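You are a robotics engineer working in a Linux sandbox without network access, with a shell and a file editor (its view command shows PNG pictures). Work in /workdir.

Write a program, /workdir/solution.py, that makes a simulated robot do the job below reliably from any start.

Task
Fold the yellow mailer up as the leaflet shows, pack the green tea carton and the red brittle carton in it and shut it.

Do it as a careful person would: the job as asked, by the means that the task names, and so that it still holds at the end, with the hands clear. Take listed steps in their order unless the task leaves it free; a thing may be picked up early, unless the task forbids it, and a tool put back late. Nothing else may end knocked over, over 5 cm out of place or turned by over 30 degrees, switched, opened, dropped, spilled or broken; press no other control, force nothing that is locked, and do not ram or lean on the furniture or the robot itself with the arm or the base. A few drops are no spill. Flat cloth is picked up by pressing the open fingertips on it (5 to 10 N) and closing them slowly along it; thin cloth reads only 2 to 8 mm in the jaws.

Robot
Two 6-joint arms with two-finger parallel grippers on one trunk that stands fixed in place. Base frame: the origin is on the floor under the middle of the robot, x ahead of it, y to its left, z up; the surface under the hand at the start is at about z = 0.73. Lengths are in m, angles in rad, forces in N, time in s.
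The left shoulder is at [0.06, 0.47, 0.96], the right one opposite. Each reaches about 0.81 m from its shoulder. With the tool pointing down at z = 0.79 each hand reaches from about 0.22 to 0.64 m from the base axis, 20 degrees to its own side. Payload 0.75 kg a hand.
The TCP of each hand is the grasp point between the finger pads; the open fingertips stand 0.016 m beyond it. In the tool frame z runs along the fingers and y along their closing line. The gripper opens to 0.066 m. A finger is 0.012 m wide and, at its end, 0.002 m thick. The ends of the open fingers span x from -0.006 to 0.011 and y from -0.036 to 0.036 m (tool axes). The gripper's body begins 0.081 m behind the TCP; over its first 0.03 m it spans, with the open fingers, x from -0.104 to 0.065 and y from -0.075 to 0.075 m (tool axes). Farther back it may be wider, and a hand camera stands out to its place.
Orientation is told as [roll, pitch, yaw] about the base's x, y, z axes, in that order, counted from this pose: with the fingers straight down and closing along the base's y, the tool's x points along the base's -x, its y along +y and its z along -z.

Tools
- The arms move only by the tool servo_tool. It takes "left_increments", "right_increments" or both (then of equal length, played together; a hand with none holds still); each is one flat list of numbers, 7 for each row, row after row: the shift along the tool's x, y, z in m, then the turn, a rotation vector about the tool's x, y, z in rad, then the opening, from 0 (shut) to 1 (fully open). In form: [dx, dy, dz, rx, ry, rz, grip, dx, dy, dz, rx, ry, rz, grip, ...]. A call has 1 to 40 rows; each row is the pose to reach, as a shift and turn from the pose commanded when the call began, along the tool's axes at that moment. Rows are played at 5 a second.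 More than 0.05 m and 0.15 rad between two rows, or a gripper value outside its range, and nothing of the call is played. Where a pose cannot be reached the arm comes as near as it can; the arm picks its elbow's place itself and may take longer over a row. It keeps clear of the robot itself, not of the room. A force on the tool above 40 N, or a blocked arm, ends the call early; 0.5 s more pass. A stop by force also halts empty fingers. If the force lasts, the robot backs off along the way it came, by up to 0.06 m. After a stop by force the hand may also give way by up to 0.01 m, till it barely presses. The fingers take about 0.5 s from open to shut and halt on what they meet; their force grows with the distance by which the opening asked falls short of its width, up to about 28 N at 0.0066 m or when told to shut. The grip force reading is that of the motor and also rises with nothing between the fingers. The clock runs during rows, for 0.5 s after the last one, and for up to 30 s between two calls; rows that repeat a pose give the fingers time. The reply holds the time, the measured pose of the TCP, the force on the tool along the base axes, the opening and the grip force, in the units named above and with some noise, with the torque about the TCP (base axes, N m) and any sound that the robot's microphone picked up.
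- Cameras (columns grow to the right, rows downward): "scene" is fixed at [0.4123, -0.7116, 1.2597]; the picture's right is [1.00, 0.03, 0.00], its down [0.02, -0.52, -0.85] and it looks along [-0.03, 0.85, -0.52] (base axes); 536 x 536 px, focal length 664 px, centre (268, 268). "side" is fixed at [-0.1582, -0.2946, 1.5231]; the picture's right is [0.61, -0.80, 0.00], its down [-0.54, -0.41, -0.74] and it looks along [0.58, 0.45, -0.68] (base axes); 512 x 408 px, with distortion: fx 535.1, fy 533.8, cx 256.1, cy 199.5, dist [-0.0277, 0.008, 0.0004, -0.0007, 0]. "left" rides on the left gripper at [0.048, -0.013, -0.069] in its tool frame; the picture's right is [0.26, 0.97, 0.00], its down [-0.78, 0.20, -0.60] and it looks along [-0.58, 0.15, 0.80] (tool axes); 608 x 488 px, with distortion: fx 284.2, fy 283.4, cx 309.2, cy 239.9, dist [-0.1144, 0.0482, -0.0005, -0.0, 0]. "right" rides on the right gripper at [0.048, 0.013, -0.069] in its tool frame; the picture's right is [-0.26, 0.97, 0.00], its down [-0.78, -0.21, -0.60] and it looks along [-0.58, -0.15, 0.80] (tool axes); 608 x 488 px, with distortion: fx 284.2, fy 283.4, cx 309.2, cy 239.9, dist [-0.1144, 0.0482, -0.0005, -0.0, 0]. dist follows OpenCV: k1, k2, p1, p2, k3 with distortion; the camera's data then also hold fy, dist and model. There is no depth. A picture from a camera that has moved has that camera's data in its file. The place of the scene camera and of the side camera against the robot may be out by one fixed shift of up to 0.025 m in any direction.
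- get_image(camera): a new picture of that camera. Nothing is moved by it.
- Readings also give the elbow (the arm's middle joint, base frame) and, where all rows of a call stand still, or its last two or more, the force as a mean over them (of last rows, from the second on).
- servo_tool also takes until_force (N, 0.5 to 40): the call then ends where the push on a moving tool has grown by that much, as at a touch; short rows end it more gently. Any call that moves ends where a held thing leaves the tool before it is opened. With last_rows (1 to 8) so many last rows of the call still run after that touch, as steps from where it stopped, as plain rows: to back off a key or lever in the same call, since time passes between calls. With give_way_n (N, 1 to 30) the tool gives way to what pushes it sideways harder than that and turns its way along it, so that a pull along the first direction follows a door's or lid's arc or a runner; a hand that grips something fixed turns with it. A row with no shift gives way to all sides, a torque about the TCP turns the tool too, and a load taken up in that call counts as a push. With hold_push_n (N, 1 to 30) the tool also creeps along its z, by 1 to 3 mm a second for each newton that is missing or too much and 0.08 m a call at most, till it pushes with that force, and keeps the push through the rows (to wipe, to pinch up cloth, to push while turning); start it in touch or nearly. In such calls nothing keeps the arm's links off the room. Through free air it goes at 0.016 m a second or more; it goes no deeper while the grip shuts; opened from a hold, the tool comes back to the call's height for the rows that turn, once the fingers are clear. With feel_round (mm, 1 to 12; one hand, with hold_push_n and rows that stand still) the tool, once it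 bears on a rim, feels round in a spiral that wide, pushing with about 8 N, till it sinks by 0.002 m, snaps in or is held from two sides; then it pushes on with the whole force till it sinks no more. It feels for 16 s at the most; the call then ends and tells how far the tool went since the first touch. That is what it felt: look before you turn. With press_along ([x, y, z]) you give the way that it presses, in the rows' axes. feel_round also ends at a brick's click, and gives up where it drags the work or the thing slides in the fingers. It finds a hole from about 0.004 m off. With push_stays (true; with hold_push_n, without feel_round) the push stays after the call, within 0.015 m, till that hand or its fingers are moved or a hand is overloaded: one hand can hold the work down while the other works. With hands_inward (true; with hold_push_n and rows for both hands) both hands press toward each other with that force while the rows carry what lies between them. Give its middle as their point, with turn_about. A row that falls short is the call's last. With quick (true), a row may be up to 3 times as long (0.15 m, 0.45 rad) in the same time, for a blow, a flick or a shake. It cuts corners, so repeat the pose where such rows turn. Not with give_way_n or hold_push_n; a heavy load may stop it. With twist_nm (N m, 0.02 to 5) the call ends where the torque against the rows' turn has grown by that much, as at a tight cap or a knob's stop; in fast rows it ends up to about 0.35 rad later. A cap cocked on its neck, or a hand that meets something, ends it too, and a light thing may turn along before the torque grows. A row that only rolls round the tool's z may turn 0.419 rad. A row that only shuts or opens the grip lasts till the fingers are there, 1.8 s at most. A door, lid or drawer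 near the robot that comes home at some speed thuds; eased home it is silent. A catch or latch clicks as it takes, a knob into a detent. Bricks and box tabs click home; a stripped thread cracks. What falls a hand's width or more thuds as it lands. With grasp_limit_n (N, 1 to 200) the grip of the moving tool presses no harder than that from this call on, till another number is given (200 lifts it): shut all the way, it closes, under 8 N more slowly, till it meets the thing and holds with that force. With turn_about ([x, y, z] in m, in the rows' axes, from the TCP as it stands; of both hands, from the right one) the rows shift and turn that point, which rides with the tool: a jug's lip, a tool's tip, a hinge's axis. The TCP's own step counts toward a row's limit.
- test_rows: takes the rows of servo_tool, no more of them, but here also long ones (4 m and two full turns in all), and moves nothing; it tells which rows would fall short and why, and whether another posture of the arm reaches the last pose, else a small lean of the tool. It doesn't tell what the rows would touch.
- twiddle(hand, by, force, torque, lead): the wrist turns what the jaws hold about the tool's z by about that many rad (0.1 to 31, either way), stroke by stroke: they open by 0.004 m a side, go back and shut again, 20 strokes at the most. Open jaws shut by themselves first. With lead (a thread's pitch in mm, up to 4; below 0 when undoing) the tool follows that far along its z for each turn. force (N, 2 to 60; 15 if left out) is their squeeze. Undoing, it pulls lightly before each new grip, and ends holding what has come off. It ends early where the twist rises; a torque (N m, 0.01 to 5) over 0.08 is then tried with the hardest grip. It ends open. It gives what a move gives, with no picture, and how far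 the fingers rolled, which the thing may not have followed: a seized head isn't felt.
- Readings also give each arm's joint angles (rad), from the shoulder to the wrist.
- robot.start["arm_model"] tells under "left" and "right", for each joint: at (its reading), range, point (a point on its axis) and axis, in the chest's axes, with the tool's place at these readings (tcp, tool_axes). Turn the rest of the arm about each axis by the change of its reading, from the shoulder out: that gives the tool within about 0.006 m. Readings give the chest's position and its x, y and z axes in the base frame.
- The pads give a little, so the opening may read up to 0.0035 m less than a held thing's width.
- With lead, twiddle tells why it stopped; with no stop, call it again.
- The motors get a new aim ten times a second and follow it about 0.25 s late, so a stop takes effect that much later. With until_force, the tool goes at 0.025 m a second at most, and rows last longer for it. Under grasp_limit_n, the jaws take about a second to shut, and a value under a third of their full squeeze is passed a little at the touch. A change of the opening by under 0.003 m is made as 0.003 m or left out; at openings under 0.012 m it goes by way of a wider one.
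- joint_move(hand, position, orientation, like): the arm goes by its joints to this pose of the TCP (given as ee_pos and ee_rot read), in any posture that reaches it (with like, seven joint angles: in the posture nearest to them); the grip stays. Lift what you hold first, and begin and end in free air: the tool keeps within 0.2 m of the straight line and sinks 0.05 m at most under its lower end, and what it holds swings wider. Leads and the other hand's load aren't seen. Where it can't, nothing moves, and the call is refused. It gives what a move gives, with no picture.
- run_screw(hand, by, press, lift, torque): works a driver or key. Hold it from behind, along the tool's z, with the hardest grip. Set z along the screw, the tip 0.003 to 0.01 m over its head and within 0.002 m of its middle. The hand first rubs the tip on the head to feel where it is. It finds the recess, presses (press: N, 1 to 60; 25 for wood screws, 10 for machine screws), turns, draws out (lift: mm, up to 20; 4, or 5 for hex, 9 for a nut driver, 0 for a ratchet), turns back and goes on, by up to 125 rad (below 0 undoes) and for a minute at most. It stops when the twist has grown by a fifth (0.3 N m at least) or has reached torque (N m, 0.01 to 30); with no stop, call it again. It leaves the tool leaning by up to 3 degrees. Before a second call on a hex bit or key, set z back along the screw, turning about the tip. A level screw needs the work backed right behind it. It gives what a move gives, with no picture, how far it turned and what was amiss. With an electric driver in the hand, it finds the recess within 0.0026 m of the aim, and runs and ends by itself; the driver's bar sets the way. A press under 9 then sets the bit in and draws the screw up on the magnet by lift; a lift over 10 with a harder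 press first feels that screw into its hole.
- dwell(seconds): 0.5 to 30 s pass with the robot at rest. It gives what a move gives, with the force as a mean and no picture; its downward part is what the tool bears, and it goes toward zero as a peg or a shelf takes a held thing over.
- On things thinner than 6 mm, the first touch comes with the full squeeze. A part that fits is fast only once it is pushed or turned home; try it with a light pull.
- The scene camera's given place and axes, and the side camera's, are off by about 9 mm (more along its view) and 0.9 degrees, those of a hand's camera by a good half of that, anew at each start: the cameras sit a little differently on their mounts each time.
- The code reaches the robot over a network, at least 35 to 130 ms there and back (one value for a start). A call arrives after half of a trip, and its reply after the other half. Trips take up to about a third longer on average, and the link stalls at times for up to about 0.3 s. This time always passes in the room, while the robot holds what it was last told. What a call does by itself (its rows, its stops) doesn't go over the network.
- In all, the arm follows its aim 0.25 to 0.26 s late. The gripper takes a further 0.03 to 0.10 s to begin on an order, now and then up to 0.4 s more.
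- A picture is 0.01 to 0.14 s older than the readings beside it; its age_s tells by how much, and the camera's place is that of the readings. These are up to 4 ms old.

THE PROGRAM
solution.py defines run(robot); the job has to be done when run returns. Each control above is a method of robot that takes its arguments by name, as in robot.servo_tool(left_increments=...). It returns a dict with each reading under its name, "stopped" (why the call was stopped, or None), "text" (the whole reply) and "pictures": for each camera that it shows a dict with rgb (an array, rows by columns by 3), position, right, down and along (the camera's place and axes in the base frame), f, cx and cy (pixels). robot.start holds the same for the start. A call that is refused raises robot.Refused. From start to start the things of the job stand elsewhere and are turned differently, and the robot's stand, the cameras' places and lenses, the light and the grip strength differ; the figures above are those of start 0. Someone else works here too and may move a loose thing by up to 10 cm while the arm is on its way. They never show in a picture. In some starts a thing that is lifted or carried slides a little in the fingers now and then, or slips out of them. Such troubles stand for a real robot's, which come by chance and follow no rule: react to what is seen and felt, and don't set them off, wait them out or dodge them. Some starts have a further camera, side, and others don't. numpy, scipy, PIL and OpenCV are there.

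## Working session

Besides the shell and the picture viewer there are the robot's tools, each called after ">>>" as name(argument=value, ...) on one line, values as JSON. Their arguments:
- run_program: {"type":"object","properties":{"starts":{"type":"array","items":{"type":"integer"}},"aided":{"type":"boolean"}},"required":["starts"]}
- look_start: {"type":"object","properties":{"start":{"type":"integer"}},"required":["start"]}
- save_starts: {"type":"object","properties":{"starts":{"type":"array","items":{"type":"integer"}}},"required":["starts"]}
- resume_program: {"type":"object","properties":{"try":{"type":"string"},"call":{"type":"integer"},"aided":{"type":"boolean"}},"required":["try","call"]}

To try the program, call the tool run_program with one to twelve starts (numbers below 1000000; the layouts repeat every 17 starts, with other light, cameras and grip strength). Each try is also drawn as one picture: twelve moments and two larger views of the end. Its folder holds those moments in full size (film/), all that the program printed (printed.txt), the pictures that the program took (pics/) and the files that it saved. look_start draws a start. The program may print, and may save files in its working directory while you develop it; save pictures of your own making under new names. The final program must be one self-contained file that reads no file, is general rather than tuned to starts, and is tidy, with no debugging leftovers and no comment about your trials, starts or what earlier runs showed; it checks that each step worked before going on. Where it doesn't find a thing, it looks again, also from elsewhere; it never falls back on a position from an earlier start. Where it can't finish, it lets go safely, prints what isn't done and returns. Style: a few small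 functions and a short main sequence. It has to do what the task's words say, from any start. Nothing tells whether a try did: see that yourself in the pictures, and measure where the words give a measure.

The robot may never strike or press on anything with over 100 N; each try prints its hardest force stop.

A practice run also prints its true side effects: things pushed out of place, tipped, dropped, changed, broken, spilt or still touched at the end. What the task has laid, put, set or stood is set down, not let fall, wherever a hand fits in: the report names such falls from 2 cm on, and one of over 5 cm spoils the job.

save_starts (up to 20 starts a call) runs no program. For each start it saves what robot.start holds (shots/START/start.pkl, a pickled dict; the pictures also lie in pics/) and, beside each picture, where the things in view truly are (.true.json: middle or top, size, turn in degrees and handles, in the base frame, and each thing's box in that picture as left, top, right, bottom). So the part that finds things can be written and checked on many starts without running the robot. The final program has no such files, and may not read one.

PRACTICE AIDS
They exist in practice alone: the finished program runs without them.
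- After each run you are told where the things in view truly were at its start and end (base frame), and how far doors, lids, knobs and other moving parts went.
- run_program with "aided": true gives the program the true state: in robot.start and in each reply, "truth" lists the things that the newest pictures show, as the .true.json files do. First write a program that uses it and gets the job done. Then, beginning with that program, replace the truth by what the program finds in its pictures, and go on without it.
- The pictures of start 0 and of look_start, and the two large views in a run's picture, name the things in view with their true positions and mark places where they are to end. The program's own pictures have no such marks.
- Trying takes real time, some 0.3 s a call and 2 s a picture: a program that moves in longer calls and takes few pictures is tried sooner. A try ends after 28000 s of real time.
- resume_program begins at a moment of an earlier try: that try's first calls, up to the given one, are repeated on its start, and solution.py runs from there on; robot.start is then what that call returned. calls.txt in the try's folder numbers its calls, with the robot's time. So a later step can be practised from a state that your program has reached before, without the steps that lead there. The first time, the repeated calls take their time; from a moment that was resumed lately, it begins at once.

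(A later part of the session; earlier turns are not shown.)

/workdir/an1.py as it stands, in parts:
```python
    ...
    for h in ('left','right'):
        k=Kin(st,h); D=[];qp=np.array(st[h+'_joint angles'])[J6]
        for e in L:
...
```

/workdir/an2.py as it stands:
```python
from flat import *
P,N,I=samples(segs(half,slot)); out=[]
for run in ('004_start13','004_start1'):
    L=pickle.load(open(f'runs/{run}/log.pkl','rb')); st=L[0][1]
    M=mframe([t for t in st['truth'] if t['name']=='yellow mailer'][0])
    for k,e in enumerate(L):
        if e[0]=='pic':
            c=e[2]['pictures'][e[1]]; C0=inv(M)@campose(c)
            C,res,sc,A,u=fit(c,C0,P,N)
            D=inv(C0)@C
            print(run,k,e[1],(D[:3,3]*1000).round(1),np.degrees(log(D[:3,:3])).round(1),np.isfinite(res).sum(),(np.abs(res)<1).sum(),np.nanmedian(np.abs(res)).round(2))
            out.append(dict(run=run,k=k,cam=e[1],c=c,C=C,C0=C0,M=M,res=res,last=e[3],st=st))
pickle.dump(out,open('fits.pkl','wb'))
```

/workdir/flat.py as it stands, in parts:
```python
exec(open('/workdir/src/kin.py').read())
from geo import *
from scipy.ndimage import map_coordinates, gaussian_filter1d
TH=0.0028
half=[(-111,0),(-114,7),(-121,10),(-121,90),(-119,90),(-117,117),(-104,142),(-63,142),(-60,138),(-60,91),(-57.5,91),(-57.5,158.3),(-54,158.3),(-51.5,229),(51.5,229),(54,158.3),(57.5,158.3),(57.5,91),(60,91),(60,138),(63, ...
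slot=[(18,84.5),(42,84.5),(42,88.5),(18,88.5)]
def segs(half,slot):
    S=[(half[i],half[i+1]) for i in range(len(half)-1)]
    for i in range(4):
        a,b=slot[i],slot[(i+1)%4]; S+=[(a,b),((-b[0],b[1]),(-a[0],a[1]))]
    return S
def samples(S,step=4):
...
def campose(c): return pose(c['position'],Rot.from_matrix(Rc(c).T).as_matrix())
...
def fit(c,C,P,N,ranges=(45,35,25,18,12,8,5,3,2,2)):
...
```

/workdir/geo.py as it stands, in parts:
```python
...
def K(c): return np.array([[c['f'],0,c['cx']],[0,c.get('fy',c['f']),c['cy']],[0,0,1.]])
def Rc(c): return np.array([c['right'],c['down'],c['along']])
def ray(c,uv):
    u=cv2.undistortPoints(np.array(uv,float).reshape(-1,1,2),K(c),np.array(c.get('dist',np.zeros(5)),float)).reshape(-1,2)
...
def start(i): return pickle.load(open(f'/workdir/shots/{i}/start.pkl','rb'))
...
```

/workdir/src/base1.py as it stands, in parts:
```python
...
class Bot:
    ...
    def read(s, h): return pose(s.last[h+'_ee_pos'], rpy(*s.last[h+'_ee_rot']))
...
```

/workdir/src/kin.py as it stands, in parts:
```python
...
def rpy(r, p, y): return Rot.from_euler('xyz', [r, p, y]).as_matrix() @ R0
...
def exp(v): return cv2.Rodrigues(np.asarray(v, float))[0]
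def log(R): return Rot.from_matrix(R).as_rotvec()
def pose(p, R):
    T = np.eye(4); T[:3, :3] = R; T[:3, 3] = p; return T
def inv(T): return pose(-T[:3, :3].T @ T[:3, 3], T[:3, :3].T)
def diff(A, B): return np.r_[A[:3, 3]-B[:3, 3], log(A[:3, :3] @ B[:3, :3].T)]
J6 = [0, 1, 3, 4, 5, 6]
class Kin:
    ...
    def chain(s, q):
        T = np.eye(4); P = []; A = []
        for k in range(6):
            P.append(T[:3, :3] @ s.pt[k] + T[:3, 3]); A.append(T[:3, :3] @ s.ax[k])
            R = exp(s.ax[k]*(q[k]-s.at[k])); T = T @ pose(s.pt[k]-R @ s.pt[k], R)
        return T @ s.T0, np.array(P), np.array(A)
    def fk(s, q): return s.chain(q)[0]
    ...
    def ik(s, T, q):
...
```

View /workdir/v/a.png

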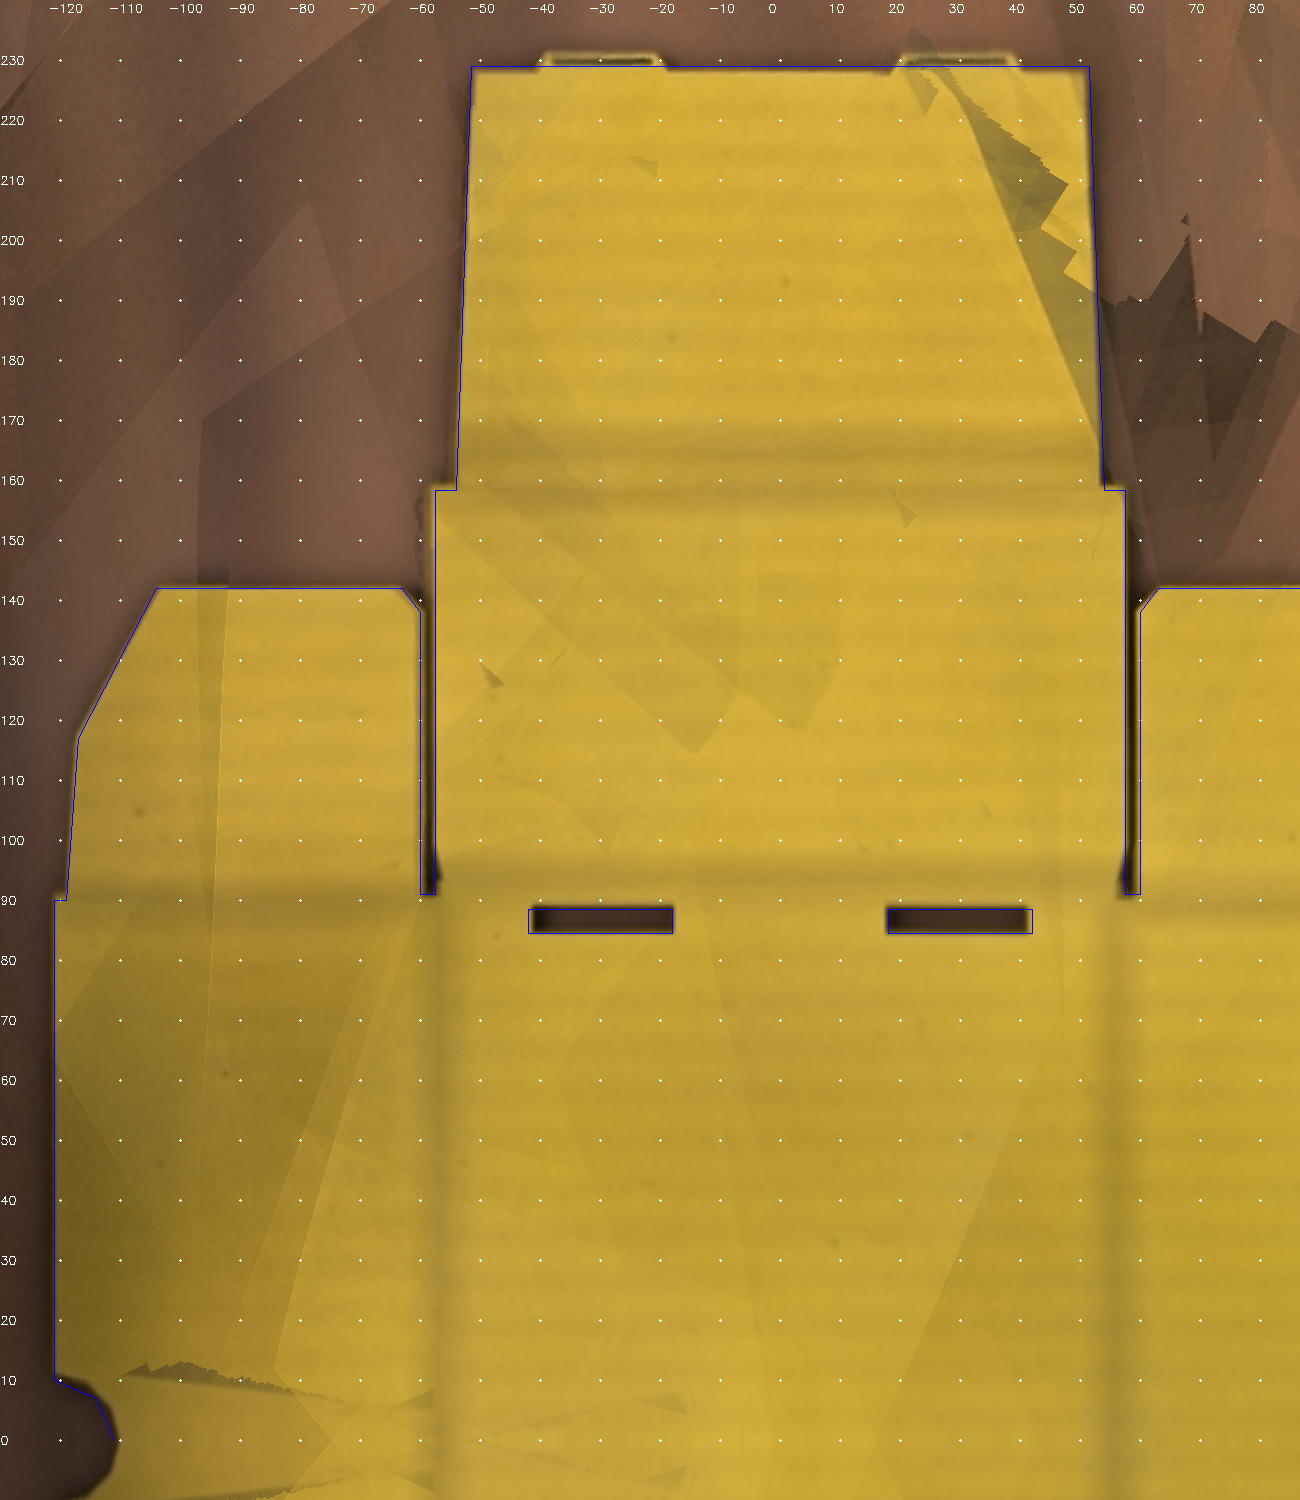

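View /workdir/v/b.png

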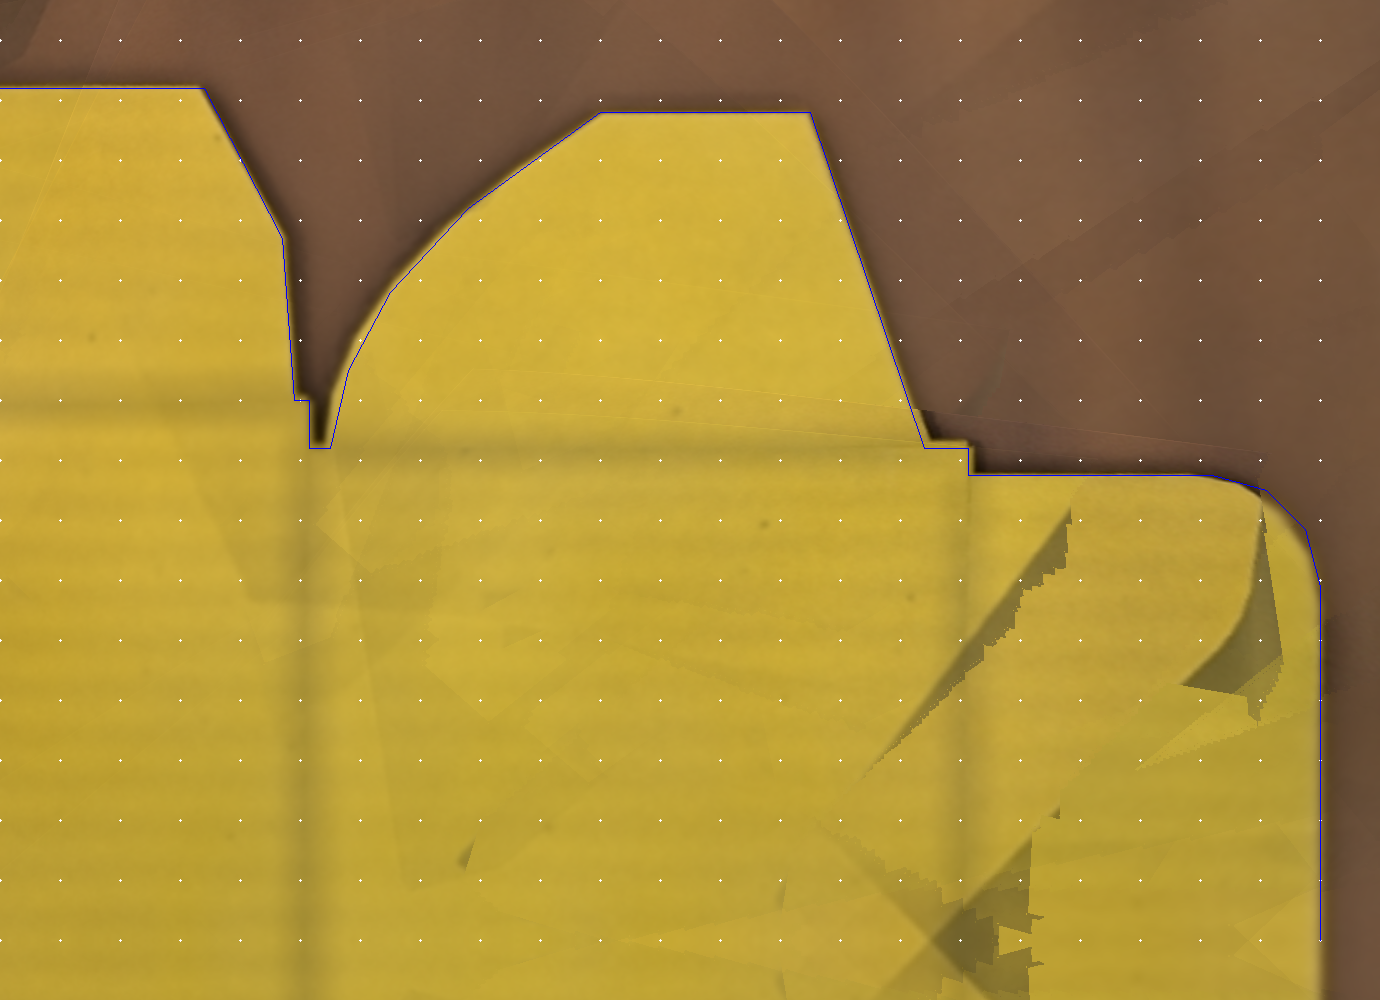

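```bash
cd /workdir; python3 - <<'E'
import re
s=open('flat.py').read()
s=s.replace("(-111,0),(-114,7),(-121,10)","(-110.5,0),(-112,5.3),(-115.8,9.1),(-121,10.5)").replace("(-54,158.3),(-51.5,229),(51.5,229),(54,158.3)","(-53.8,158.3),(-51,228.4),(51,228.4),(53.8,158.3)").replace("(272,77.5),(281,75),(287.5,68.5),(290,59)","(269,77.5),(279.5,74.7),(287.2,67),(290,56.5)").replace("(18,84.5),(42,84.5),(42,88.5),(18,88.5)","(18,84.3),(41.3,84.3),(41.3,89.2),(18,89.2)").replace("(125,82),(128,95),(135,108),(148,122)","(124.6,82),(127.5,95),(134.6,108),(147.8,122)").replace("(224,82),(231.4,82)","(224,83),(231.4,83)").replace("TH=0.0028","TH=0.0026")
open('flat.py','w').write(s)
s=open('an2.py').read().replace("res=res,","res=res,A=A,")
open('an2.py','w').write(s)
E
python3 an2.py >/dev/null
cat > an4.py <<'E'
from flat import *
from scipy.optimize import least_squares
F=pickle.load(open('fits.pkl','rb'))
for run in ('004_start13','004_start1'):
  L=pickle.load(open(f'runs/{run}/log.pkl','rb'))
  for h in ('left','right'):
    G=[f for f in F if f['run']==run and f['cam']==h]; st=G[0]['st']; k=Kin(st,h); M=G[0]['M']
    Tr=[pose(f['last'][h+'_ee_pos'],rpy(*f['last'][h+'_ee_rot'])) for f in G]
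    Q=np.array([k.ik(T,np.array(f['last'][h+'_joint angles'])[J6])[0] for f,T in zip(G,Tr)])
    mount=inv(Tr[0])@campose(G[0]['c'])
    dq=np.diff(np.r_[[np.array(st[h+'_joint angles'])[J6]],Q],axis=0)
    def grav(q):
        T,P,A=k.chain(q); pts=[(P[1]+P[2])/2,(P[2]+P[3])/2,P[3],(P[4]+P[5])/2,(T@[-0.02,0,-0.09,1])[:3]]; ms=[.8,.3,.4,.3,.7]; idx=[1,2,3,4,5]
        return np.array([sum(np.cross(p-P[j],[0,0,-9.8*m])@A[j] for p,m,i in zip(pts,ms,idx) if i>=j) for j in range(6)])
    TG=np.array([grav(q) for q in Q])
    def model(x,i):
        return k.fk(Q[i]+x[:6]+x[6:12]*TG[i]+x[12:18]*np.tanh(TG[i]/0.02)*[0,1,1,1,1,1]+x[18:24]*np.tanh(dq[i]/0.02))
    def resid(x):
        mt=mount@pose(x[24:27],exp(x[27:30])); Mm=M@pose(x[30:33],exp([0,0,x[33]]))
        r=[]
        for i,f in enumerate(G):
            D=inv(Mm@f['C'])@model(x,i)@mt; r.append(np.r_[D[:3,3]*1000,log(D[:3,:3])*200])
        return np.array(r)
    for name,mask in (('off',[1,0,0,0]),('off+flex',[1,1,0,0]),('off+flex+gsign',[1,1,1,0]),('all',[1,1,1,1])):
        sd=np.r_[np.repeat(mask,6)*0.1+1e-7,[.005]*3,[.02]*3,[.001]*3,.01]
        o=least_squares(lambda y:np.r_[resid(y*sd).ravel(),y*.5],np.zeros(34),loss='soft_l1'); x=o.x*sd
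        print(run,h,name,'rms',resid(x).std(0).round(2))
    print(' off',np.degrees(x[:6]).round(2),'flex',np.degrees(x[6:12]).round(2),'gs',np.degrees(x[12:18]).round(2),'dir',np.degrees(x[18:24]).round(2),'mount',(x[24:27]*1000).round(1),np.degrees(x[27:30]).round(2),(x[30:]*1000).round(1))
    mt=mount@pose(x[24:27],exp(x[27:30])); Mm=M@pose(x[30:33],exp([0,0,x[33]]))
    if run=='004_start13':
      for i,f in enumerate(G):
        qt=k.ik(Mm@f['C']@inv(mt),Q[i])[0]; print('  ',np.degrees(qt-Q[i]).round(1),TG[i].round(2),dq[i].round(1))
E
python3 an4.py
```

```text
004_start13 left off rms [0.65 0.76 0.44 0.52 0.78 0.51]
004_start13 left off+flex rms [0.65 0.61 0.44 0.49 0.66 0.39]
004_start13 left off+flex+gsign rms [0.64 0.61 0.45 0.51 0.64 0.4 ]
004_start13 left all rms [0.59 0.62 0.45 0.48 0.63 0.37]
 off [ 1.13  0.34 -0.27 -4.16  0.46  0.9 ] flex [-0.   -0.06  0.24 -0.18 -0.15 -1.35] gs [-0.    0.34 -0.27 -0.05  0.04 -0.09] dir [-0.03 -0.03 -0.02  0.08  0.    0.02] mount [ 0.8 -2.9 -1.3] [-0.81  0.39  0.2 ] [-1.6  4.8  0.9  1.1]
   [ 1.1  0.2  0.  -4.4  0.5  1. ] [ 0.    4.71  2.52 -0.24 -0.33  0.09] [-0.3  0.2  0.6  1.4 -0.7 -1.4]
   [ 1.3  0.3  0.7 -4.4  0.2  1.1] [0.   7.09 3.88 0.34 0.02 0.01] [ 0.7  0.2 -0.9 -1.7  0.6  2.6]
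   [ 1.1  0.3  0.2 -3.9  0.5  0.6] [ 0.    6.48  2.96 -0.45 -0.34  0.1 ] [-0.8  0.1  0.5  1.4 -0.2 -2.1]
   [ 1.2  0.4  0.3 -4.9  0.3  1.5] [0.   5.51 3.73 0.16 0.48 0.05] [ 0.5 -0.3  0.1 -1.4 -0.6  1.5]
   [ 1.2  0.4  0.3 -4.3  0.5  1.1] [ 0.    7.54  3.9   0.11  0.04 -0.01] [ 0.1  0.3 -0.7  0.2  1.  -0.5]
   [ 1.1  0.2  0.6 -4.5  0.2  1.1] [ 0.    8.47  3.64  0.46 -0.13  0.01] [ 0.   0.3 -0.1 -0.4 -0.1  1.2]
   [ 1.   0.3  0.4 -4.5  0.5  1. ] [0.   7.04 3.16 0.33 0.   0.02] [ 0.  -0.2  0.6 -0.3 -0.6 -0.2]
   [ 1.1 -0.3  1.3 -4.1 -0.3  0.7] [0.   9.75 4.09 0.01 0.1  0.01] [-0.2  0.5 -1.1  0.9  0.8 -0.3]
   [ 1.2  0.4  0.1 -3.9  0.5  0.6] [ 0.    3.63  2.73 -0.3  -0.34  0.1 ] [-0.5 -1.   1.8  1.2 -0.7 -2.2]
   [ 1.   0.3  0.1 -4.   0.6  0.5] [ 0.    6.23  2.26 -0.27 -0.4   0.09] [ 0.1  0.5 -0.4 -0.   0.1  0.5]
   [ 1.   0.4  0.  -4.8  0.5  1.3] [ 0.    5.92  2.87 -0.23 -0.15  0.07] [ 0.3 -0.2  0.1 -0.1 -0.3 -0.6]
   [ 1.2  0.4 -0.1 -4.3  0.9  1. ] [ 0.    9.56  3.98 -0.01  0.01  0.  ] [ 0.   0.6 -1.4 -1.2  1.   1.2]
   [ 1.   0.5  0.1 -3.4  0.9 -0.2] [ 0.    5.71  2.24  0.01 -0.59  0.1 ] [ 0.1 -0.5  1.5  2.8 -1.2 -1.5]
   [ 1.3  0.1  0.2 -4.2  0.4  1.1] [ 0.    7.87  3.02 -0.58 -0.42  0.1 ] [-0.4  0.3 -0.8 -1.9  1.   0.2]
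   [ 1.2  0.2  0.1 -4.4  0.3  1.2] [ 0.    6.37  2.91 -0.34 -0.21  0.07] [ 0.  -0.3  0.5  0.2 -0.6 -0. ]
   [ 1.1  0.3  0.2 -3.9  0.3  0.6] [ 0.    6.78  3.15 -0.23  0.02  0.06] [ 0.2  0.  -0.1 -0.2 -0.   1.5]
   [ 1.1  0.5  0.2 -4.6  0.7  1.2] [0.   6.98 3.74 0.07 0.36 0.  ] [ 0.4 -0.1 -0.1 -1.   0.1 -0.2]
   [ 1.2  0.5  0.3 -2.9  0.7 -0.5] [ 0.    4.87  2.6  -0.19 -0.5   0.1 ] [-0.6 -0.2  0.6  2.  -0.1 -0.9]
   [ 1.1  0.5 -0.5 -4.   0.9  1. ] [ 0.   10.12  3.93 -0.71 -0.1   0.1 ] [ 0.   1.  -1.9 -1.1  1.1  0.2]
   [ 1.1  0.1  0.5 -4.2  0.4  0.7] [ 0.    9.01  4.2  -0.11  0.2   0.01] [ 0.4 -0.5  0.5 -0.7 -0.3  0.2]
   [ 1.2  0.1  0.5 -3.9  0.2  0.6] [ 0.    7.23  3.7  -0.38  0.    0.07] [-0.3 -0.3  0.7  0.5 -0.3  0.3]
   [ 1.3  0.1  0.3 -4.2  0.3  1.1] [ 0.    8.16  3.44 -0.27 -0.12  0.01] [ 0.1  0.3 -0.2 -0.1  0.1  0.8]
   [ 1.1  0.5 -0.3 -4.5  1.1  1. ] [ 0.    8.81  3.61 -0.25 -0.13  0.04] [ 0.1  0.1 -0.3 -0.3  0.2 -1.8]
   [ 1.2  0.4  0.2 -4.4  0.7  1. ] [0.   6.67 3.63 0.27 0.16 0.  ] [ 0.4 -0.5  0.6 -0.5 -0.6  2.1]
004_start13 right off rms [0.64 0.55 0.45 0.43 0.44 0.27]
004_start13 right off+flex rms [0.6  0.51 0.47 0.45 0.42 0.25]
004_start13 right off+flex+gsign rms [0.6  0.51 0.47 0.45 0.42 0.25]
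004_start13 right all rms [0.6  0.54 0.44 0.43 0.38 0.27]
 off [-0.05  0.28 -0.08 -1.86  1.5  -2.63] flex [-0.   -0.01  0.03 -0.24  0.53  1.13] gs [-0.    0.28 -0.08  0.   -0.1   0.01] dir [-0.   -0.01  0.03 -0.04  0.05 -0.01] mount [ 1.7  1.1 -0.3] [-0.35  0.22 -0.06] [-1.6 -2.4 -0.4 -3.6]
   [ 0.1  0.5 -0.1 -2.3  1.5 -2.2] [0.   9.44 3.95 0.06 0.28 0.04] [-0.2  0.2  0.1  0.1 -0.7  0.8]
   [ 0.   0.3  0.1 -1.8  1.4 -2.5] [ 0.   10.29  4.18 -0.4   0.16  0.06] [-0.3  0.3 -0.4  0.6  0.3 -0.9]
   [-0.   0.2  0.5 -1.8  1.3 -2.6] [ 0.   10.52  4.53  0.15  0.53  0.07] [ 0.3 -0.1 -0.1 -0.8 -0.1  0.3]
   [ 0.1  0.4  0.2 -2.9  1.5 -1.5] [0.   8.79 3.74 0.1  0.51 0.03] [ 0.1 -0.3  0.9 -0.1 -0.5 -0.4]
   [-0.   0.5 -0.3 -2.   1.7 -2.3] [ 0.    9.57  4.19 -0.38  0.25  0.07] [-0.3  0.1 -0.4  0.7  0.6 -0.9]
   [-0.   0.4  0.1 -1.9  1.4 -2.6] [ 0.    9.53  4.21 -0.08  0.46  0.07] [ 0.  -0.   0.1 -0.2 -0.3  0.9]
   [-0.   0.9 -0.9 -1.8  2.2 -2.5] [ 0.   10.29  4.27  0.1   0.25  0.02] [ 0.2  0.3 -0.7 -0.4  0.7  0.1]
   [-0.1  0.5  0.1 -1.8  1.3 -2.6] [0.   9.54 4.05 0.2  0.34 0.05] [ 0.1 -0.2  0.7 -0.3 -0.8  1.9]
   [-0.1  0.5  0.  -1.7  1.4 -2.7] [ 0.    7.63  3.67 -0.24  0.13  0.09] [-0.4 -0.4  0.6  1.3 -0.  -2.5]
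   [-0.   0.4 -0.1 -2.   1.6 -2.3] [ 0.    8.63  3.94 -0.33  0.09  0.09] [-0.1  0.2 -0.3  0.1  0.1 -0. ]
   [-0.1  0.6 -0.4 -1.8  2.  -2.6] [ 0.   10.16  4.36  0.11  0.55  0.05] [ 0.3  0.3 -0.6 -1.1  0.   0.5]
   [-0.   0.5 -0.5 -2.2  1.8 -2.1] [ 0.    9.84  4.09 -0.5   0.1   0.09] [-0.3 -0.   0.1  0.9  0.3 -1.1]
   [-0.2  0.2  0.8 -1.5  0.8 -2.9] [ 0.   10.66  4.51 -0.09  0.53  0.02] [ 0.1  0.2 -0.5 -0.7 -0.1  0.2]
   [-0.1  0.6 -0.1 -1.6  1.8 -2.9] [0.   9.33 4.41 0.1  0.51 0.03] [ 0.2 -0.5  0.6 -0.2 -0.1  0.6]
   [-0.1  0.5 -0.2 -1.9  1.9 -2.5] [ 0.    9.19  4.24 -0.07  0.44  0.05] [-0.2  0.   0.1  0.3 -0.  -0.1]
   [ 0.2  0.6  0.1 -2.2  1.4 -2.1] [0.   8.28 4.01 0.08 0.16 0.03] [ 0.1 -0.2  0.1 -0.2  0.2  1.8]
   [-0.   0.5 -0.  -1.7  1.6 -2.6] [ 0.    9.83  4.43  0.14  0.42 -0.  ] [-0.   0.3 -0.5 -0.1  0.2 -2. ]
   [ 0.   0.4  0.4 -1.9  1.  -2.6] [0.   9.55 4.3  0.03 0.37 0.04] [ 0.1 -0.   0.2  0.2 -0.3  2. ]
   [-0.1  0.6 -0.3 -1.8  1.7 -2.7] [ 0.    9.75  4.36 -0.28  0.39  0.06] [-0.2  0.   0.   0.4  0.1 -2.2]
   [-0.1  0.6 -0.3 -2.   1.7 -2.3] [ 0.    8.96  3.61 -0.36 -0.02  0.07] [-0.1 -0.   0.4  0.5 -0.1  0.4]
   [-0.1  0.4 -0.  -2.   1.8 -2.4] [ 0.    7.53  4.06 -0.01  0.58  0.05] [ 0.2 -0.4  0.3 -0.8 -0.3 -0.1]
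   [-0.   0.5 -0.1 -1.8  1.5 -2.6] [ 0.    8.96  4.13 -0.02  0.33  0.05] [-0.   0.3 -0.5  0.   0.4  0.8]
   [-0.   0.5 -0.2 -2.   1.7 -2.3] [ 0.   10.62  4.45 -0.19  0.43  0.08] [-0.   0.5 -0.7  0.2  0.1 -0.4]
   [-0.1  0.1  0.7 -1.8  1.2 -2.6] [ 0.   10.55  4.36  0.05  0.35  0.04] [ 0.2  0.  -0.1 -0.4  0.   1.6]
004_start1 left off rms [0.65 0.44 0.34 0.38 0.51 0.28]
004_start1 left off+flex rms [0.66 0.44 0.32 0.39 0.48 0.27]
004_start1 left off+flex+gsign rms [0.63 0.44 0.32 0.39 0.49 0.27]
004_start1 left all rms [0.62 0.43 0.32 0.41 0.49 0.26]
 off [-0.09  0.19 -0.29 -0.59  1.61  2.17] flex [ 0.   -0.02  0.03  0.12 -0.15  1.11] gs [ 0.    0.19 -0.29  0.02  0.04 -0.05] dir [-0.01  0.02  0.02 -0.01  0.   -0.01] mount [-1.2  1.   7.5] [ 0.12 -0.28 -0.25] [-0.8  1.5  1.1  5.7]
004_start1 right off rms [0.66 0.57 0.29 0.43 0.37 0.33]
004_start1 right off+flex rms [0.66 0.56 0.29 0.35 0.33 0.29]
004_start1 right off+flex+gsign rms [0.66 0.56 0.29 0.34 0.31 0.31]
004_start1 right all rms [0.63 0.58 0.3  0.3  0.3  0.29]
 off [ 1.14  0.35 -0.33 -3.22  1.58 -4.64] flex [-0.   -0.01 -0.09  0.28 -0.06 -2.42] gs [ 0.    0.35 -0.33  0.02  0.    0.14] dir [ 0.01  0.    0.02 -0.01 -0.04 -0.04] mount [-2.4 -0.4 -3.9] [ 0.51 -0.27 -0.28] [-0.9 -1.6  0.3  1.7]
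```

```bash
cd /workdir
python3 - <<'E'
s=open('flat.py').read()
s=s.replace("exec(open('/workdir/src/kin.py').read())\nfrom geo import *\n","def Rc(c): return np.array([c['right'],c['down'],c['along']])\n")
open('src/flatfit.py','w').write(s)
E
cat > src/base2.py <<'E'
from scipy.optimize import least_squares
HANDS = ('left', 'right')
def planar(x, y, a, z=0.73): return pose([x, y, z], exp([0, 0, a]))
class Bot:
    def __init__(s, robot):
        s.r = robot; s.last = robot.start
        s.kin = {h: Kin(robot.start, h) for h in HANDS}
        s.cmd = {h: s.read(h) for h in HANDS}
        s.grip = {h: min(1., robot.start[h+'_width']/0.066) for h in HANDS}
        s.off = {h: np.zeros(6) for h in HANDS}
        s.mount = {h: inv(s.read(h)) @ campose(robot.start['pictures'][h]) for h in HANDS}
        s.log = [('start', robot.start)]; s.n = 0
    def read(s, h): return pose(s.last[h+'_ee_pos'], rpy(*s.last[h+'_ee_rot']))
    def q(s, h): return s.kin[h].ik(s.read(h), np.array(s.last[h+'_joint angles'])[J6])[0]
    def true(s, h): return s.kin[h].fk(s.q(h) + s.off[h])
    def play(s, paths, grips={}, **kw):
        "paths: hand -> list of commanded poses"
        n = max(len(p) for p in paths.values())
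        for a in range(0, n, 40):
            arg = {}
            for h, P in paths.items():
                rows = []; g = grips.get(h, s.grip[h])
                for k in range(a, min(n, a+40)):
                    T = P[min(k, len(P)-1)]; D = inv(s.cmd[h]) @ T
                    gg = g[min(k, len(g)-1)] if np.ndim(g) else g
                    rows += [*D[:3, 3], *log(D[:3, :3]), gg]
                arg[h+'_increments'] = [float(x) for x in rows]; s.cmd[h] = T; s.grip[h] = gg
            s.last = s.r.servo_tool(**arg, **kw); s.n += 1
            s.log.append(('play', dict(s.cmd), s.last))
            if s.last['stopped']: print('STOPPED', s.n, s.last['stopped'])
            extra = [l for l in s.last['text'].split('\n') if not l.startswith(('t:', 'left_', 'right_', 'chest', 'left joints', 'right joints'))]
            if extra: print('TEXT', s.n, extra)
    def qcmd(s, h): return s.kin[h].ik(s.cmd[h], s.q(h))[0]
    def jpath(s, h, T, v=0.035, w=0.12):
        k = s.kin[h]; q0 = s.qcmd(h); q = q0 + s.off[h]
        for Tk in line(k.fk(q), T, 0.03, 0.1): q, e = k.ik(Tk, q)
        assert e < 1e-4, (h, 'unreachable', q, e)
        q1 = q - s.off[h]
        for n in range(1, 100):
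            P = [k.fk(q0 + (q1-q0)*i/n) for i in range(n+1)]
            d = np.array([diff(a, b) for a, b in zip(P, P[1:])])
            if np.linalg.norm(d[:, :3], axis=1).max() < v and np.linalg.norm(d[:, 3:], axis=1).max() < w: return P[1:]
    def pic(s, c):
        r = s.r.get_image(camera=c); s.n += 1; s.log.append(('pic', c, r, s.last)); return r['pictures'][c]
    def save(s):
        pickle.dump(s.log, open('log.pkl', 'wb'))
    def state(s, name):
        d = {k: v for k, v in s.__dict__.items() if k not in ('r', 'log')}
        pickle.dump(d, open(name+'.state', 'wb')); print('STATE', name, 'at call', s.n)
def resume(robot, path):
    b = Bot.__new__(Bot); b.__dict__.update(pickle.load(open(path, 'rb'))); b.r = robot; b.log = []
    return b
def line(A, B, v, w):
    d = diff(B, A); n = int(max(1, np.ceil(np.linalg.norm(d[:3])/v), np.ceil(np.linalg.norm(d[3:])/w)))
    return [pose(A[:3, 3] + d[:3]*k/n, exp(d[3:]*k/n) @ A[:3, :3]) for k in range(1, n+1)]
def calibrate(b, M):
    P, N, _ = samples(segs(half, slot)); obs = []; m0 = dict(b.mount); M0 = M.copy()
    views = [(0.02, 0.13, 0.20, 0.45, 0.1, 0.0), (0.0, 0.12, 0.10, 0.6, 0.0, -1.1), (0.04, 0.13, 0.09, 0.7, 0.1, 0.9),
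             (-0.02, 0.15, 0.12, 0.25, -0.2, -0.4), (0.06, 0.12, 0.08, 0.75, 0.3, 0.1)]
    for x, y, z, lean, pitch, spin in views:
        paths = {}
        for h, sg in zip(HANDS, (1, -1)):
            R = rpy(-sg*lean, pitch, 0) @ exp([0, 0, -sg*spin])
            paths[h] = b.jpath(h, pose(M[:3, 3] + [x, sg*y, z], R))
        n = max(map(len, paths.values()))
        b.play({h: p + [p[-1]]*(n+1-len(p)) for h, p in paths.items()})
        for h in HANDS:
            c = b.pic(h); C, res, _, A, _ = fit(c, inv(M) @ b.true(h) @ b.mount[h], P, N)
            cov = np.linalg.inv(A) + np.diag(np.r_[[.0004]*3, [.002]*3]**2)
            obs.append((h, b.q(h), C, np.linalg.cholesky(np.linalg.inv(cov)).T))
            print(h, (np.abs(res) < 1).sum(), np.isfinite(res).sum())
        sd = np.r_[np.tile(np.r_[.015, .015, .015, .05, .04, .05, [.004]*3, [.008]*3], 2), .02, .02, .002, .05]
        def unpack(y):
            x = y*sd
            for i, h in enumerate(HANDS):
                b.off[h] = x[12*i:12*i+6]; b.mount[h] = m0[h] @ pose(x[12*i+6:12*i+9], exp(x[12*i+9:12*i+12]))
            return M0 @ pose(x[24:27], exp([0, 0, x[27]]))
        def resid(y):
            M = unpack(y); r = [y]
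            for h, q, C, W in obs:
                D = inv(M @ C) @ b.kin[h].fk(q + b.off[h]) @ b.mount[h]; r.append(W @ np.r_[D[:3, 3], log(D[:3, :3])])
            return np.concatenate(r)
        o = least_squares(resid, np.zeros(28), loss='soft_l1', f_scale=2); M = unpack(o.x)
        print('cal', o.cost, o.x*sd*1000)
    b.M = M
def truth(r, name): return ([t for t in r['truth'] if t['name'] == name] + [None])[0]
def show(r):
    out = {t['name'][14:]: t['now'] for t in r['truth'] if 'now' in t}
    m = truth(r, 'yellow mailer')
    print('   T', m and (m['centre'], m['yaw'], m['tilt']), ', '.join(f'{k} {v:.0f}' for k, v in sorted(out.items()) if abs(v) > 0.5), '| n', len(out))
E
cat > src/e4.py <<'E'
def run(robot):
    import os; print(os.getcwd(), os.path.exists('/workdir/geo.py'))
    b = Bot(robot)
    m = truth(robot.start, 'yellow mailer')
    b.play({'left': b.jpath('left', pose([0.35, 0.35, 1.0], rpy(0,0,0))), 'right': b.jpath('right', pose([0.35, -0.1, 1.0], rpy(0,0,0)))})
    calibrate(b, planar(*m['centre'][:2], np.radians(m['yaw']+90)))
    b.state('cal')
    b.pic('scene')
    q0 = {h: b.qcmd(h) for h in HANDS}
    sg = np.array([1, -1, 1, 1, 1, 1.])
    for a in [5,10,15,20,25,30,35,40,50,60,55,50,45,40,35,30,25,20,10,0,10,20,30,40,30,20,10,0,60,0]:
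        b.play({h: [b.kin[h].fk(q0[h] + sg*a/1000)] for h in HANDS})
        print(a, *[((b.q(h)-b.qcmd(h))*sg*1000).round(0) for h in HANDS], b.last['left_contact_force'])
    for n in (1, 2, 4, 10):
        for a0, a in ((0, 80), (80, 0)):
            b.play({h: [b.kin[h].fk(q0[h] + sg*(a0+(a-a0)*(i+1)/max(n,2))/1000) for i in range(max(n,2))] + [b.kin[h].fk(q0[h] + sg*a/1000)]*(5 if n == 1 else 0) for h in HANDS})
            print(n, a, *[((b.q(h)-b.qcmd(h))*sg*1000).round(0) for h in HANDS], b.last['left_contact_force'])
    b.play({'left': b.jpath('left', pose([0.35, 0.45, 1.0], rpy(0,0,0)))})
    c = robot.start['pictures']['scene']; p = np.array(c['position']) + 0.45*np.array(c['along']) + [0.05, 0, 0]
    az = np.arctan2(p[1]-c['position'][1], p[0]-c['position'][0]) - np.pi/2
    for a, g in ((-1.57, 1), (-1.57, 0), (-0.78, 0), (0, 0), (0.78, 0), (1.57, 0), (1.57, 1)):
        P = b.jpath('right', pose(p + [0, 0, -0.06], rpy(0, 0, a+az)))
        b.play({'right': P + P[-1:]*3}, {'right': g}); b.pic('scene')
    b.save()
E
cat src/kin.py src/flatfit.py src/base2.py src/e4.py > solution.py
```

```text
(no output)
```

>>> run_program(starts=[9], aided=true)

```text
start 9: the program crashed; ended at 19 s after 16 calls; force stops 0; side effects: none; picture: runs/005_start9/film.png
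truly, at the start (base frame, m): yellow mailer middle [0.336, 0.109, 0.731], turned -79.0 degrees; green tea carton middle [0.443, 0.508, 0.739], turned 117.0 degrees; yellow mailer inside top [0.34, 0.11, 0.733], turned -79.0 degrees; red brittle carton middle [0.402, -0.184, 0.738], turned 43.0 degrees; yellow mailer right front ear middle [0.272, -0.02, 0.731], turned to -0.0 degrees (shut 90.0, open 0.0); yellow mailer right outer wall middle [0.361, -0.014, 0.731], turned to -0.0 degrees (shut 90.0, open 0.0); yellow mailer front wall middle [0.249, 0.093, 0.731], turned to 0.0 degrees (shut 90.0, open 0.0); yellow mailer right wall top middle [0.367, -0.049, 0.731], turned to 0.0 degrees (shut 90.0, open 0.0); yellow mailer right inner wall middle [0.374, -0.084, 0.731], turned to 0.0 degrees (shut 90.0, open 0.0); yellow mailer right back ear middle [0.444, 0.013, 0.731], turned to 0.0 degrees (shut 90.0, open 0.0); yellow mailer back wall middle [0.424, 0.127, 0.731], turned to -0.0 degrees (shut 90.0, open 0.0); yellow mailer left front ear middle [0.228, 0.206, 0.731], turned to -0.0 degrees (shut 90.0, open 0.0); yellow mailer left inner wall middle [0.299, 0.303, 0.731], turned to 0.0 degrees (shut 90.0, open 0.0); yellow mailer left outer wall middle [0.312, 0.233, 0.731], turned to -0.0 degrees (shut 90.0, open 0.0); yellow mailer left wall top middle [0.305, 0.268, 0.731], turned to 0.0 degrees (shut 90.0, open 0.0); yellow mailer right lid wing middle [0.53, 0.039, 0.731], turned to 0.0 degrees (shut 90.0, open 0.0)
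truly, at the end (base frame, m): yellow mailer middle [0.336, 0.109, 0.731], turned -79.0 degrees; green tea carton middle [0.443, 0.508, 0.739], turned 117.0 degrees; yellow mailer inside top [0.34, 0.11, 0.733], turned -79.0 degrees; red brittle carton middle [0.402, -0.184, 0.738], turned 43.0 degrees; yellow mailer left back ear middle [0.4, 0.239, 0.731], turned to 0.0 degrees (shut 90.0, open 0.0); yellow mailer right outer wall middle [0.361, -0.014, 0.731], turned to -0.0 degrees (shut 90.0, open 0.0); yellow mailer right wall top middle [0.367, -0.049, 0.731], turned to 0.0 degrees (shut 90.0, open 0.0); yellow mailer right back ear middle [0.444, 0.013, 0.731], turned to 0.0 degrees (shut 90.0, open 0.0); yellow mailer right inner wall middle [0.374, -0.084, 0.731], turned to 0.0 degrees (shut 90.0, open 0.0); yellow mailer left outer wall middle [0.312, 0.233, 0.731], turned to -0.0 degrees (shut 90.0, open 0.0); yellow mailer left lid wing middle [0.49, 0.247, 0.731], turned to -0.0 degrees (shut 90.0, open 0.0); yellow mailer left wall top middle [0.305, 0.268, 0.731], turned to 0.0 degrees (shut 90.0, open 0.0); yellow mailer back wall middle [0.424, 0.127, 0.731], turned to -0.0 degrees (shut 90.0, open 0.0); yellow mailer left inner wall middle [0.299, 0.303, 0.731], turned to 0.0 degrees (shut 90.0, open 0.0); yellow mailer right front ear middle [0.272, -0.02, 0.731], turned to -0.0 degrees (shut 90.0, open 0.0); yellow mailer lid middle [0.51, 0.143, 0.731], turned to -0.0 degrees (shut 90.0, open 0.0)
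truly, parts that move: yellow mailer right front ear turns from 90 (shut) to 0 (open) degrees: -0 at the start, -0 to -0 on the way, -0 at the end; yellow mailer right outer wall turns from 90 (shut) to 0 (open) degrees: -0 at the start, -0 to -0 on the way, -0 at the end; yellow mailer front wall turns from 90 (shut) to 0 (open) degrees: 0 at the start, 0 to 0 on the way, 0 at the end; yellow mailer right wall top turns from 90 (shut) to 0 (open) degrees: 0 at the start, 0 to 0 on the way, 0 at the end; yellow mailer right inner wall turns from 90 (shut) to 0 (open) degrees: 0 at the start, 0 to 0 on the way, 0 at the end; yellow mailer right back ear turns from 90 (shut) to 0 (open) degrees: 0 at the start, 0 to 0 on the way, 0 at the end; yellow mailer back wall turns from 90 (shut) to 0 (open) degrees: -0 at the start, -0 to -0 on the way, -0 at the end; yellow mailer left front ear turns from 90 (shut) to 0 (open) degrees: -0 at the start, -0 to -0 on the way, -0 at the end
/workdir/runs/005_start9 True
left 350 364
right 317 343
cal 3.4902735240931975 [ -8.7805  15.1275   5.8629  39.0918 -50.2844  -9.8239   2.0428  -0.026    4.0717   0.724   -2.2827  -1.882    6.6392  -4.0259   1.0451 -13.8682   0.0958 -51.2921  -1.2815  -0.7915  -0.7985  -0.37
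   1.2237  -0.2318   3.3498   1.7657   1.0407  22.1909]
left 275 315
right 282 324
cal 8.609101372891992 [ -8.2165  13.2596  -1.1201  43.947  -24.775  -36.7533  -1.1409   4.0916  12.281   -3.6162   1.0344   2.1318  11.4463  -5.8331   7.8892 -28.7239 -17.8975 -10.6702  -5.0365  -2.233   -4.6323   2.6781
   3.3855   3.2637   4.0679  -0.6761   0.3623 -12.9834]
left 204 228
right 183 198
cal 12.593755384958556 [-15.7572   1.3832   2.7849  39.9265 -21.7996 -29.5758  -2.2642   1.1601  14.489   -1.3784   1.1051   2.231    5.8641  -2.3954   0.5869 -25.5992  -9.7302 -23.9405  -4.1452  -2.4061  -4.5187   5.3074
   3.4759   2.7613   4.6161  -0.3828   0.7008  -3.6155]
left 209 247
right 260 281
cal 17.25911144516157 [-17.1014  -2.5282   3.3505  38.6084 -21.3567 -24.5482  -2.339    0.4506  15.8565  -0.3566   1.5518   2.4303   5.5344   7.4209  -9.3819 -26.1442  -7.0978 -26.4517  -4.4044  -0.9415  -6.9851   4.5099
   3.5399   2.7876   5.2099  -1.0561   0.6483  -0.1328]
left 217 240
right 267 284
cal 19.201730827068285 [-17.8753  -2.0923   2.4051  38.0373 -20.8168 -24.1849  -2.4045   0.2551  16.0192  -0.1989   1.5203   2.4083   4.6386   8.3538 -10.2175 -25.3579  -6.6267 -28.2899  -4.4707  -0.9975  -6.8802   4.1567
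   3.9203   3.0176   5.5548  -1.2495   0.435    0.2564]
Traceback (most recent call last):
  File "solution.py", line 189, in run
    b.state('cal')
    ~~~~~~~^^^^^^^
  File "solution.py", line 141, in state
    pickle.dump(d, open(name+'.state', 'wb')); print('STATE', name, 'at call', s.n)
    ~~~~~~~~~~~^^^^^^^^^^^^^^^^^^^^^^^^^^^^^^
_pickle.PicklingError: Can't pickle <class '<run_path>.Kin'>: import of module '<run_path>' failed
```

```bash
cd /workdir; cat runs/005*/printed.txt
```

```text
/workdir/runs/005_start9 True
left 350 364
right 317 343
cal 3.4902735240931975 [ -8.7805  15.1275   5.8629  39.0918 -50.2844  -9.8239   2.0428  -0.026    4.0717   0.724   -2.2827  -1.882    6.6392  -4.0259   1.0451 -13.8682   0.0958 -51.2921  -1.2815  -0.7915  -0.7985  -0.37
   1.2237  -0.2318   3.3498   1.7657   1.0407  22.1909]
left 275 315
right 282 324
cal 8.609101372891992 [ -8.2165  13.2596  -1.1201  43.947  -24.775  -36.7533  -1.1409   4.0916  12.281   -3.6162   1.0344   2.1318  11.4463  -5.8331   7.8892 -28.7239 -17.8975 -10.6702  -5.0365  -2.233   -4.6323   2.6781
   3.3855   3.2637   4.0679  -0.6761   0.3623 -12.9834]
left 204 228
right 183 198
cal 12.593755384958556 [-15.7572   1.3832   2.7849  39.9265 -21.7996 -29.5758  -2.2642   1.1601  14.489   -1.3784   1.1051   2.231    5.8641  -2.3954   0.5869 -25.5992  -9.7302 -23.9405  -4.1452  -2.4061  -4.5187   5.3074
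   3.4759   2.7613   4.6161  -0.3828   0.7008  -3.6155]
left 209 247
right 260 281
cal 17.25911144516157 [-17.1014  -2.5282   3.3505  38.6084 -21.3567 -24.5482  -2.339    0.4506  15.8565  -0.3566   1.5518   2.4303   5.5344   7.4209  -9.3819 -26.1442  -7.0978 -26.4517  -4.4044  -0.9415  -6.9851   4.5099
   3.5399   2.7876   5.2099  -1.0561   0.6483  -0.1328]
left 217 240
right 267 284
cal 19.201730827068285 [-17.8753  -2.0923   2.4051  38.0373 -20.8168 -24.1849  -2.4045   0.2551  16.0192  -0.1989   1.5203   2.4083   4.6386   8.3538 -10.2175 -25.3579  -6.6267 -28.2899  -4.4707  -0.9975  -6.8802   4.1567
   3.9203   3.0176   5.5548  -1.2495   0.435    0.2564]
Traceback (most recent call last):
  File "solution.py", line 189, in run
    b.state('cal')
    ~~~~~~~^^^^^^^
  File "solution.py", line 141, in state
    pickle.dump(d, open(name+'.state', 'wb')); print('STATE', name, 'at call', s.n)
    ~~~~~~~~~~~^^^^^^^^^^^^^^^^^^^^^^^^^^^^^^
_pickle.PicklingError: Can't pickle <class '<run_path>.Kin'>: import of module '<run_path>' failed
```

```bash
cd /workdir; python3 - <<'E'
s=open('src/base2.py').read()
s=s.replace("if k not in ('r', 'log')}\n","if k not in ('r', 'log', 'kin')}; d['kin'] = {h: s.kin[h].__dict__ for h in HANDS}\n")
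s=s.replace("b.r = robot; b.log = []\n","b.r = robot; b.log = []\n    for h in HANDS:\n        k = Kin.__new__(Kin); k.__dict__.update(b.kin[h]); b.kin[h] = k\n")
s=s.replace("[.004]*3, [.008]*3","[.004, .004, .009], [.008]*3")
s=s.replace("        print('cal', o.cost, o.x*sd*1000)\n","    print('cal', o.cost, (o.x*sd*1000).round(1))\n").replace("            print(h, (np.abs(res) < 1).sum(), np.isfinite(res).sum())\n","")
open('src/base2.py','w').write(s)
E
cat src/kin.py src/flatfit.py src/base2.py src/e4.py > solution.py
```

```text
(no output)
```

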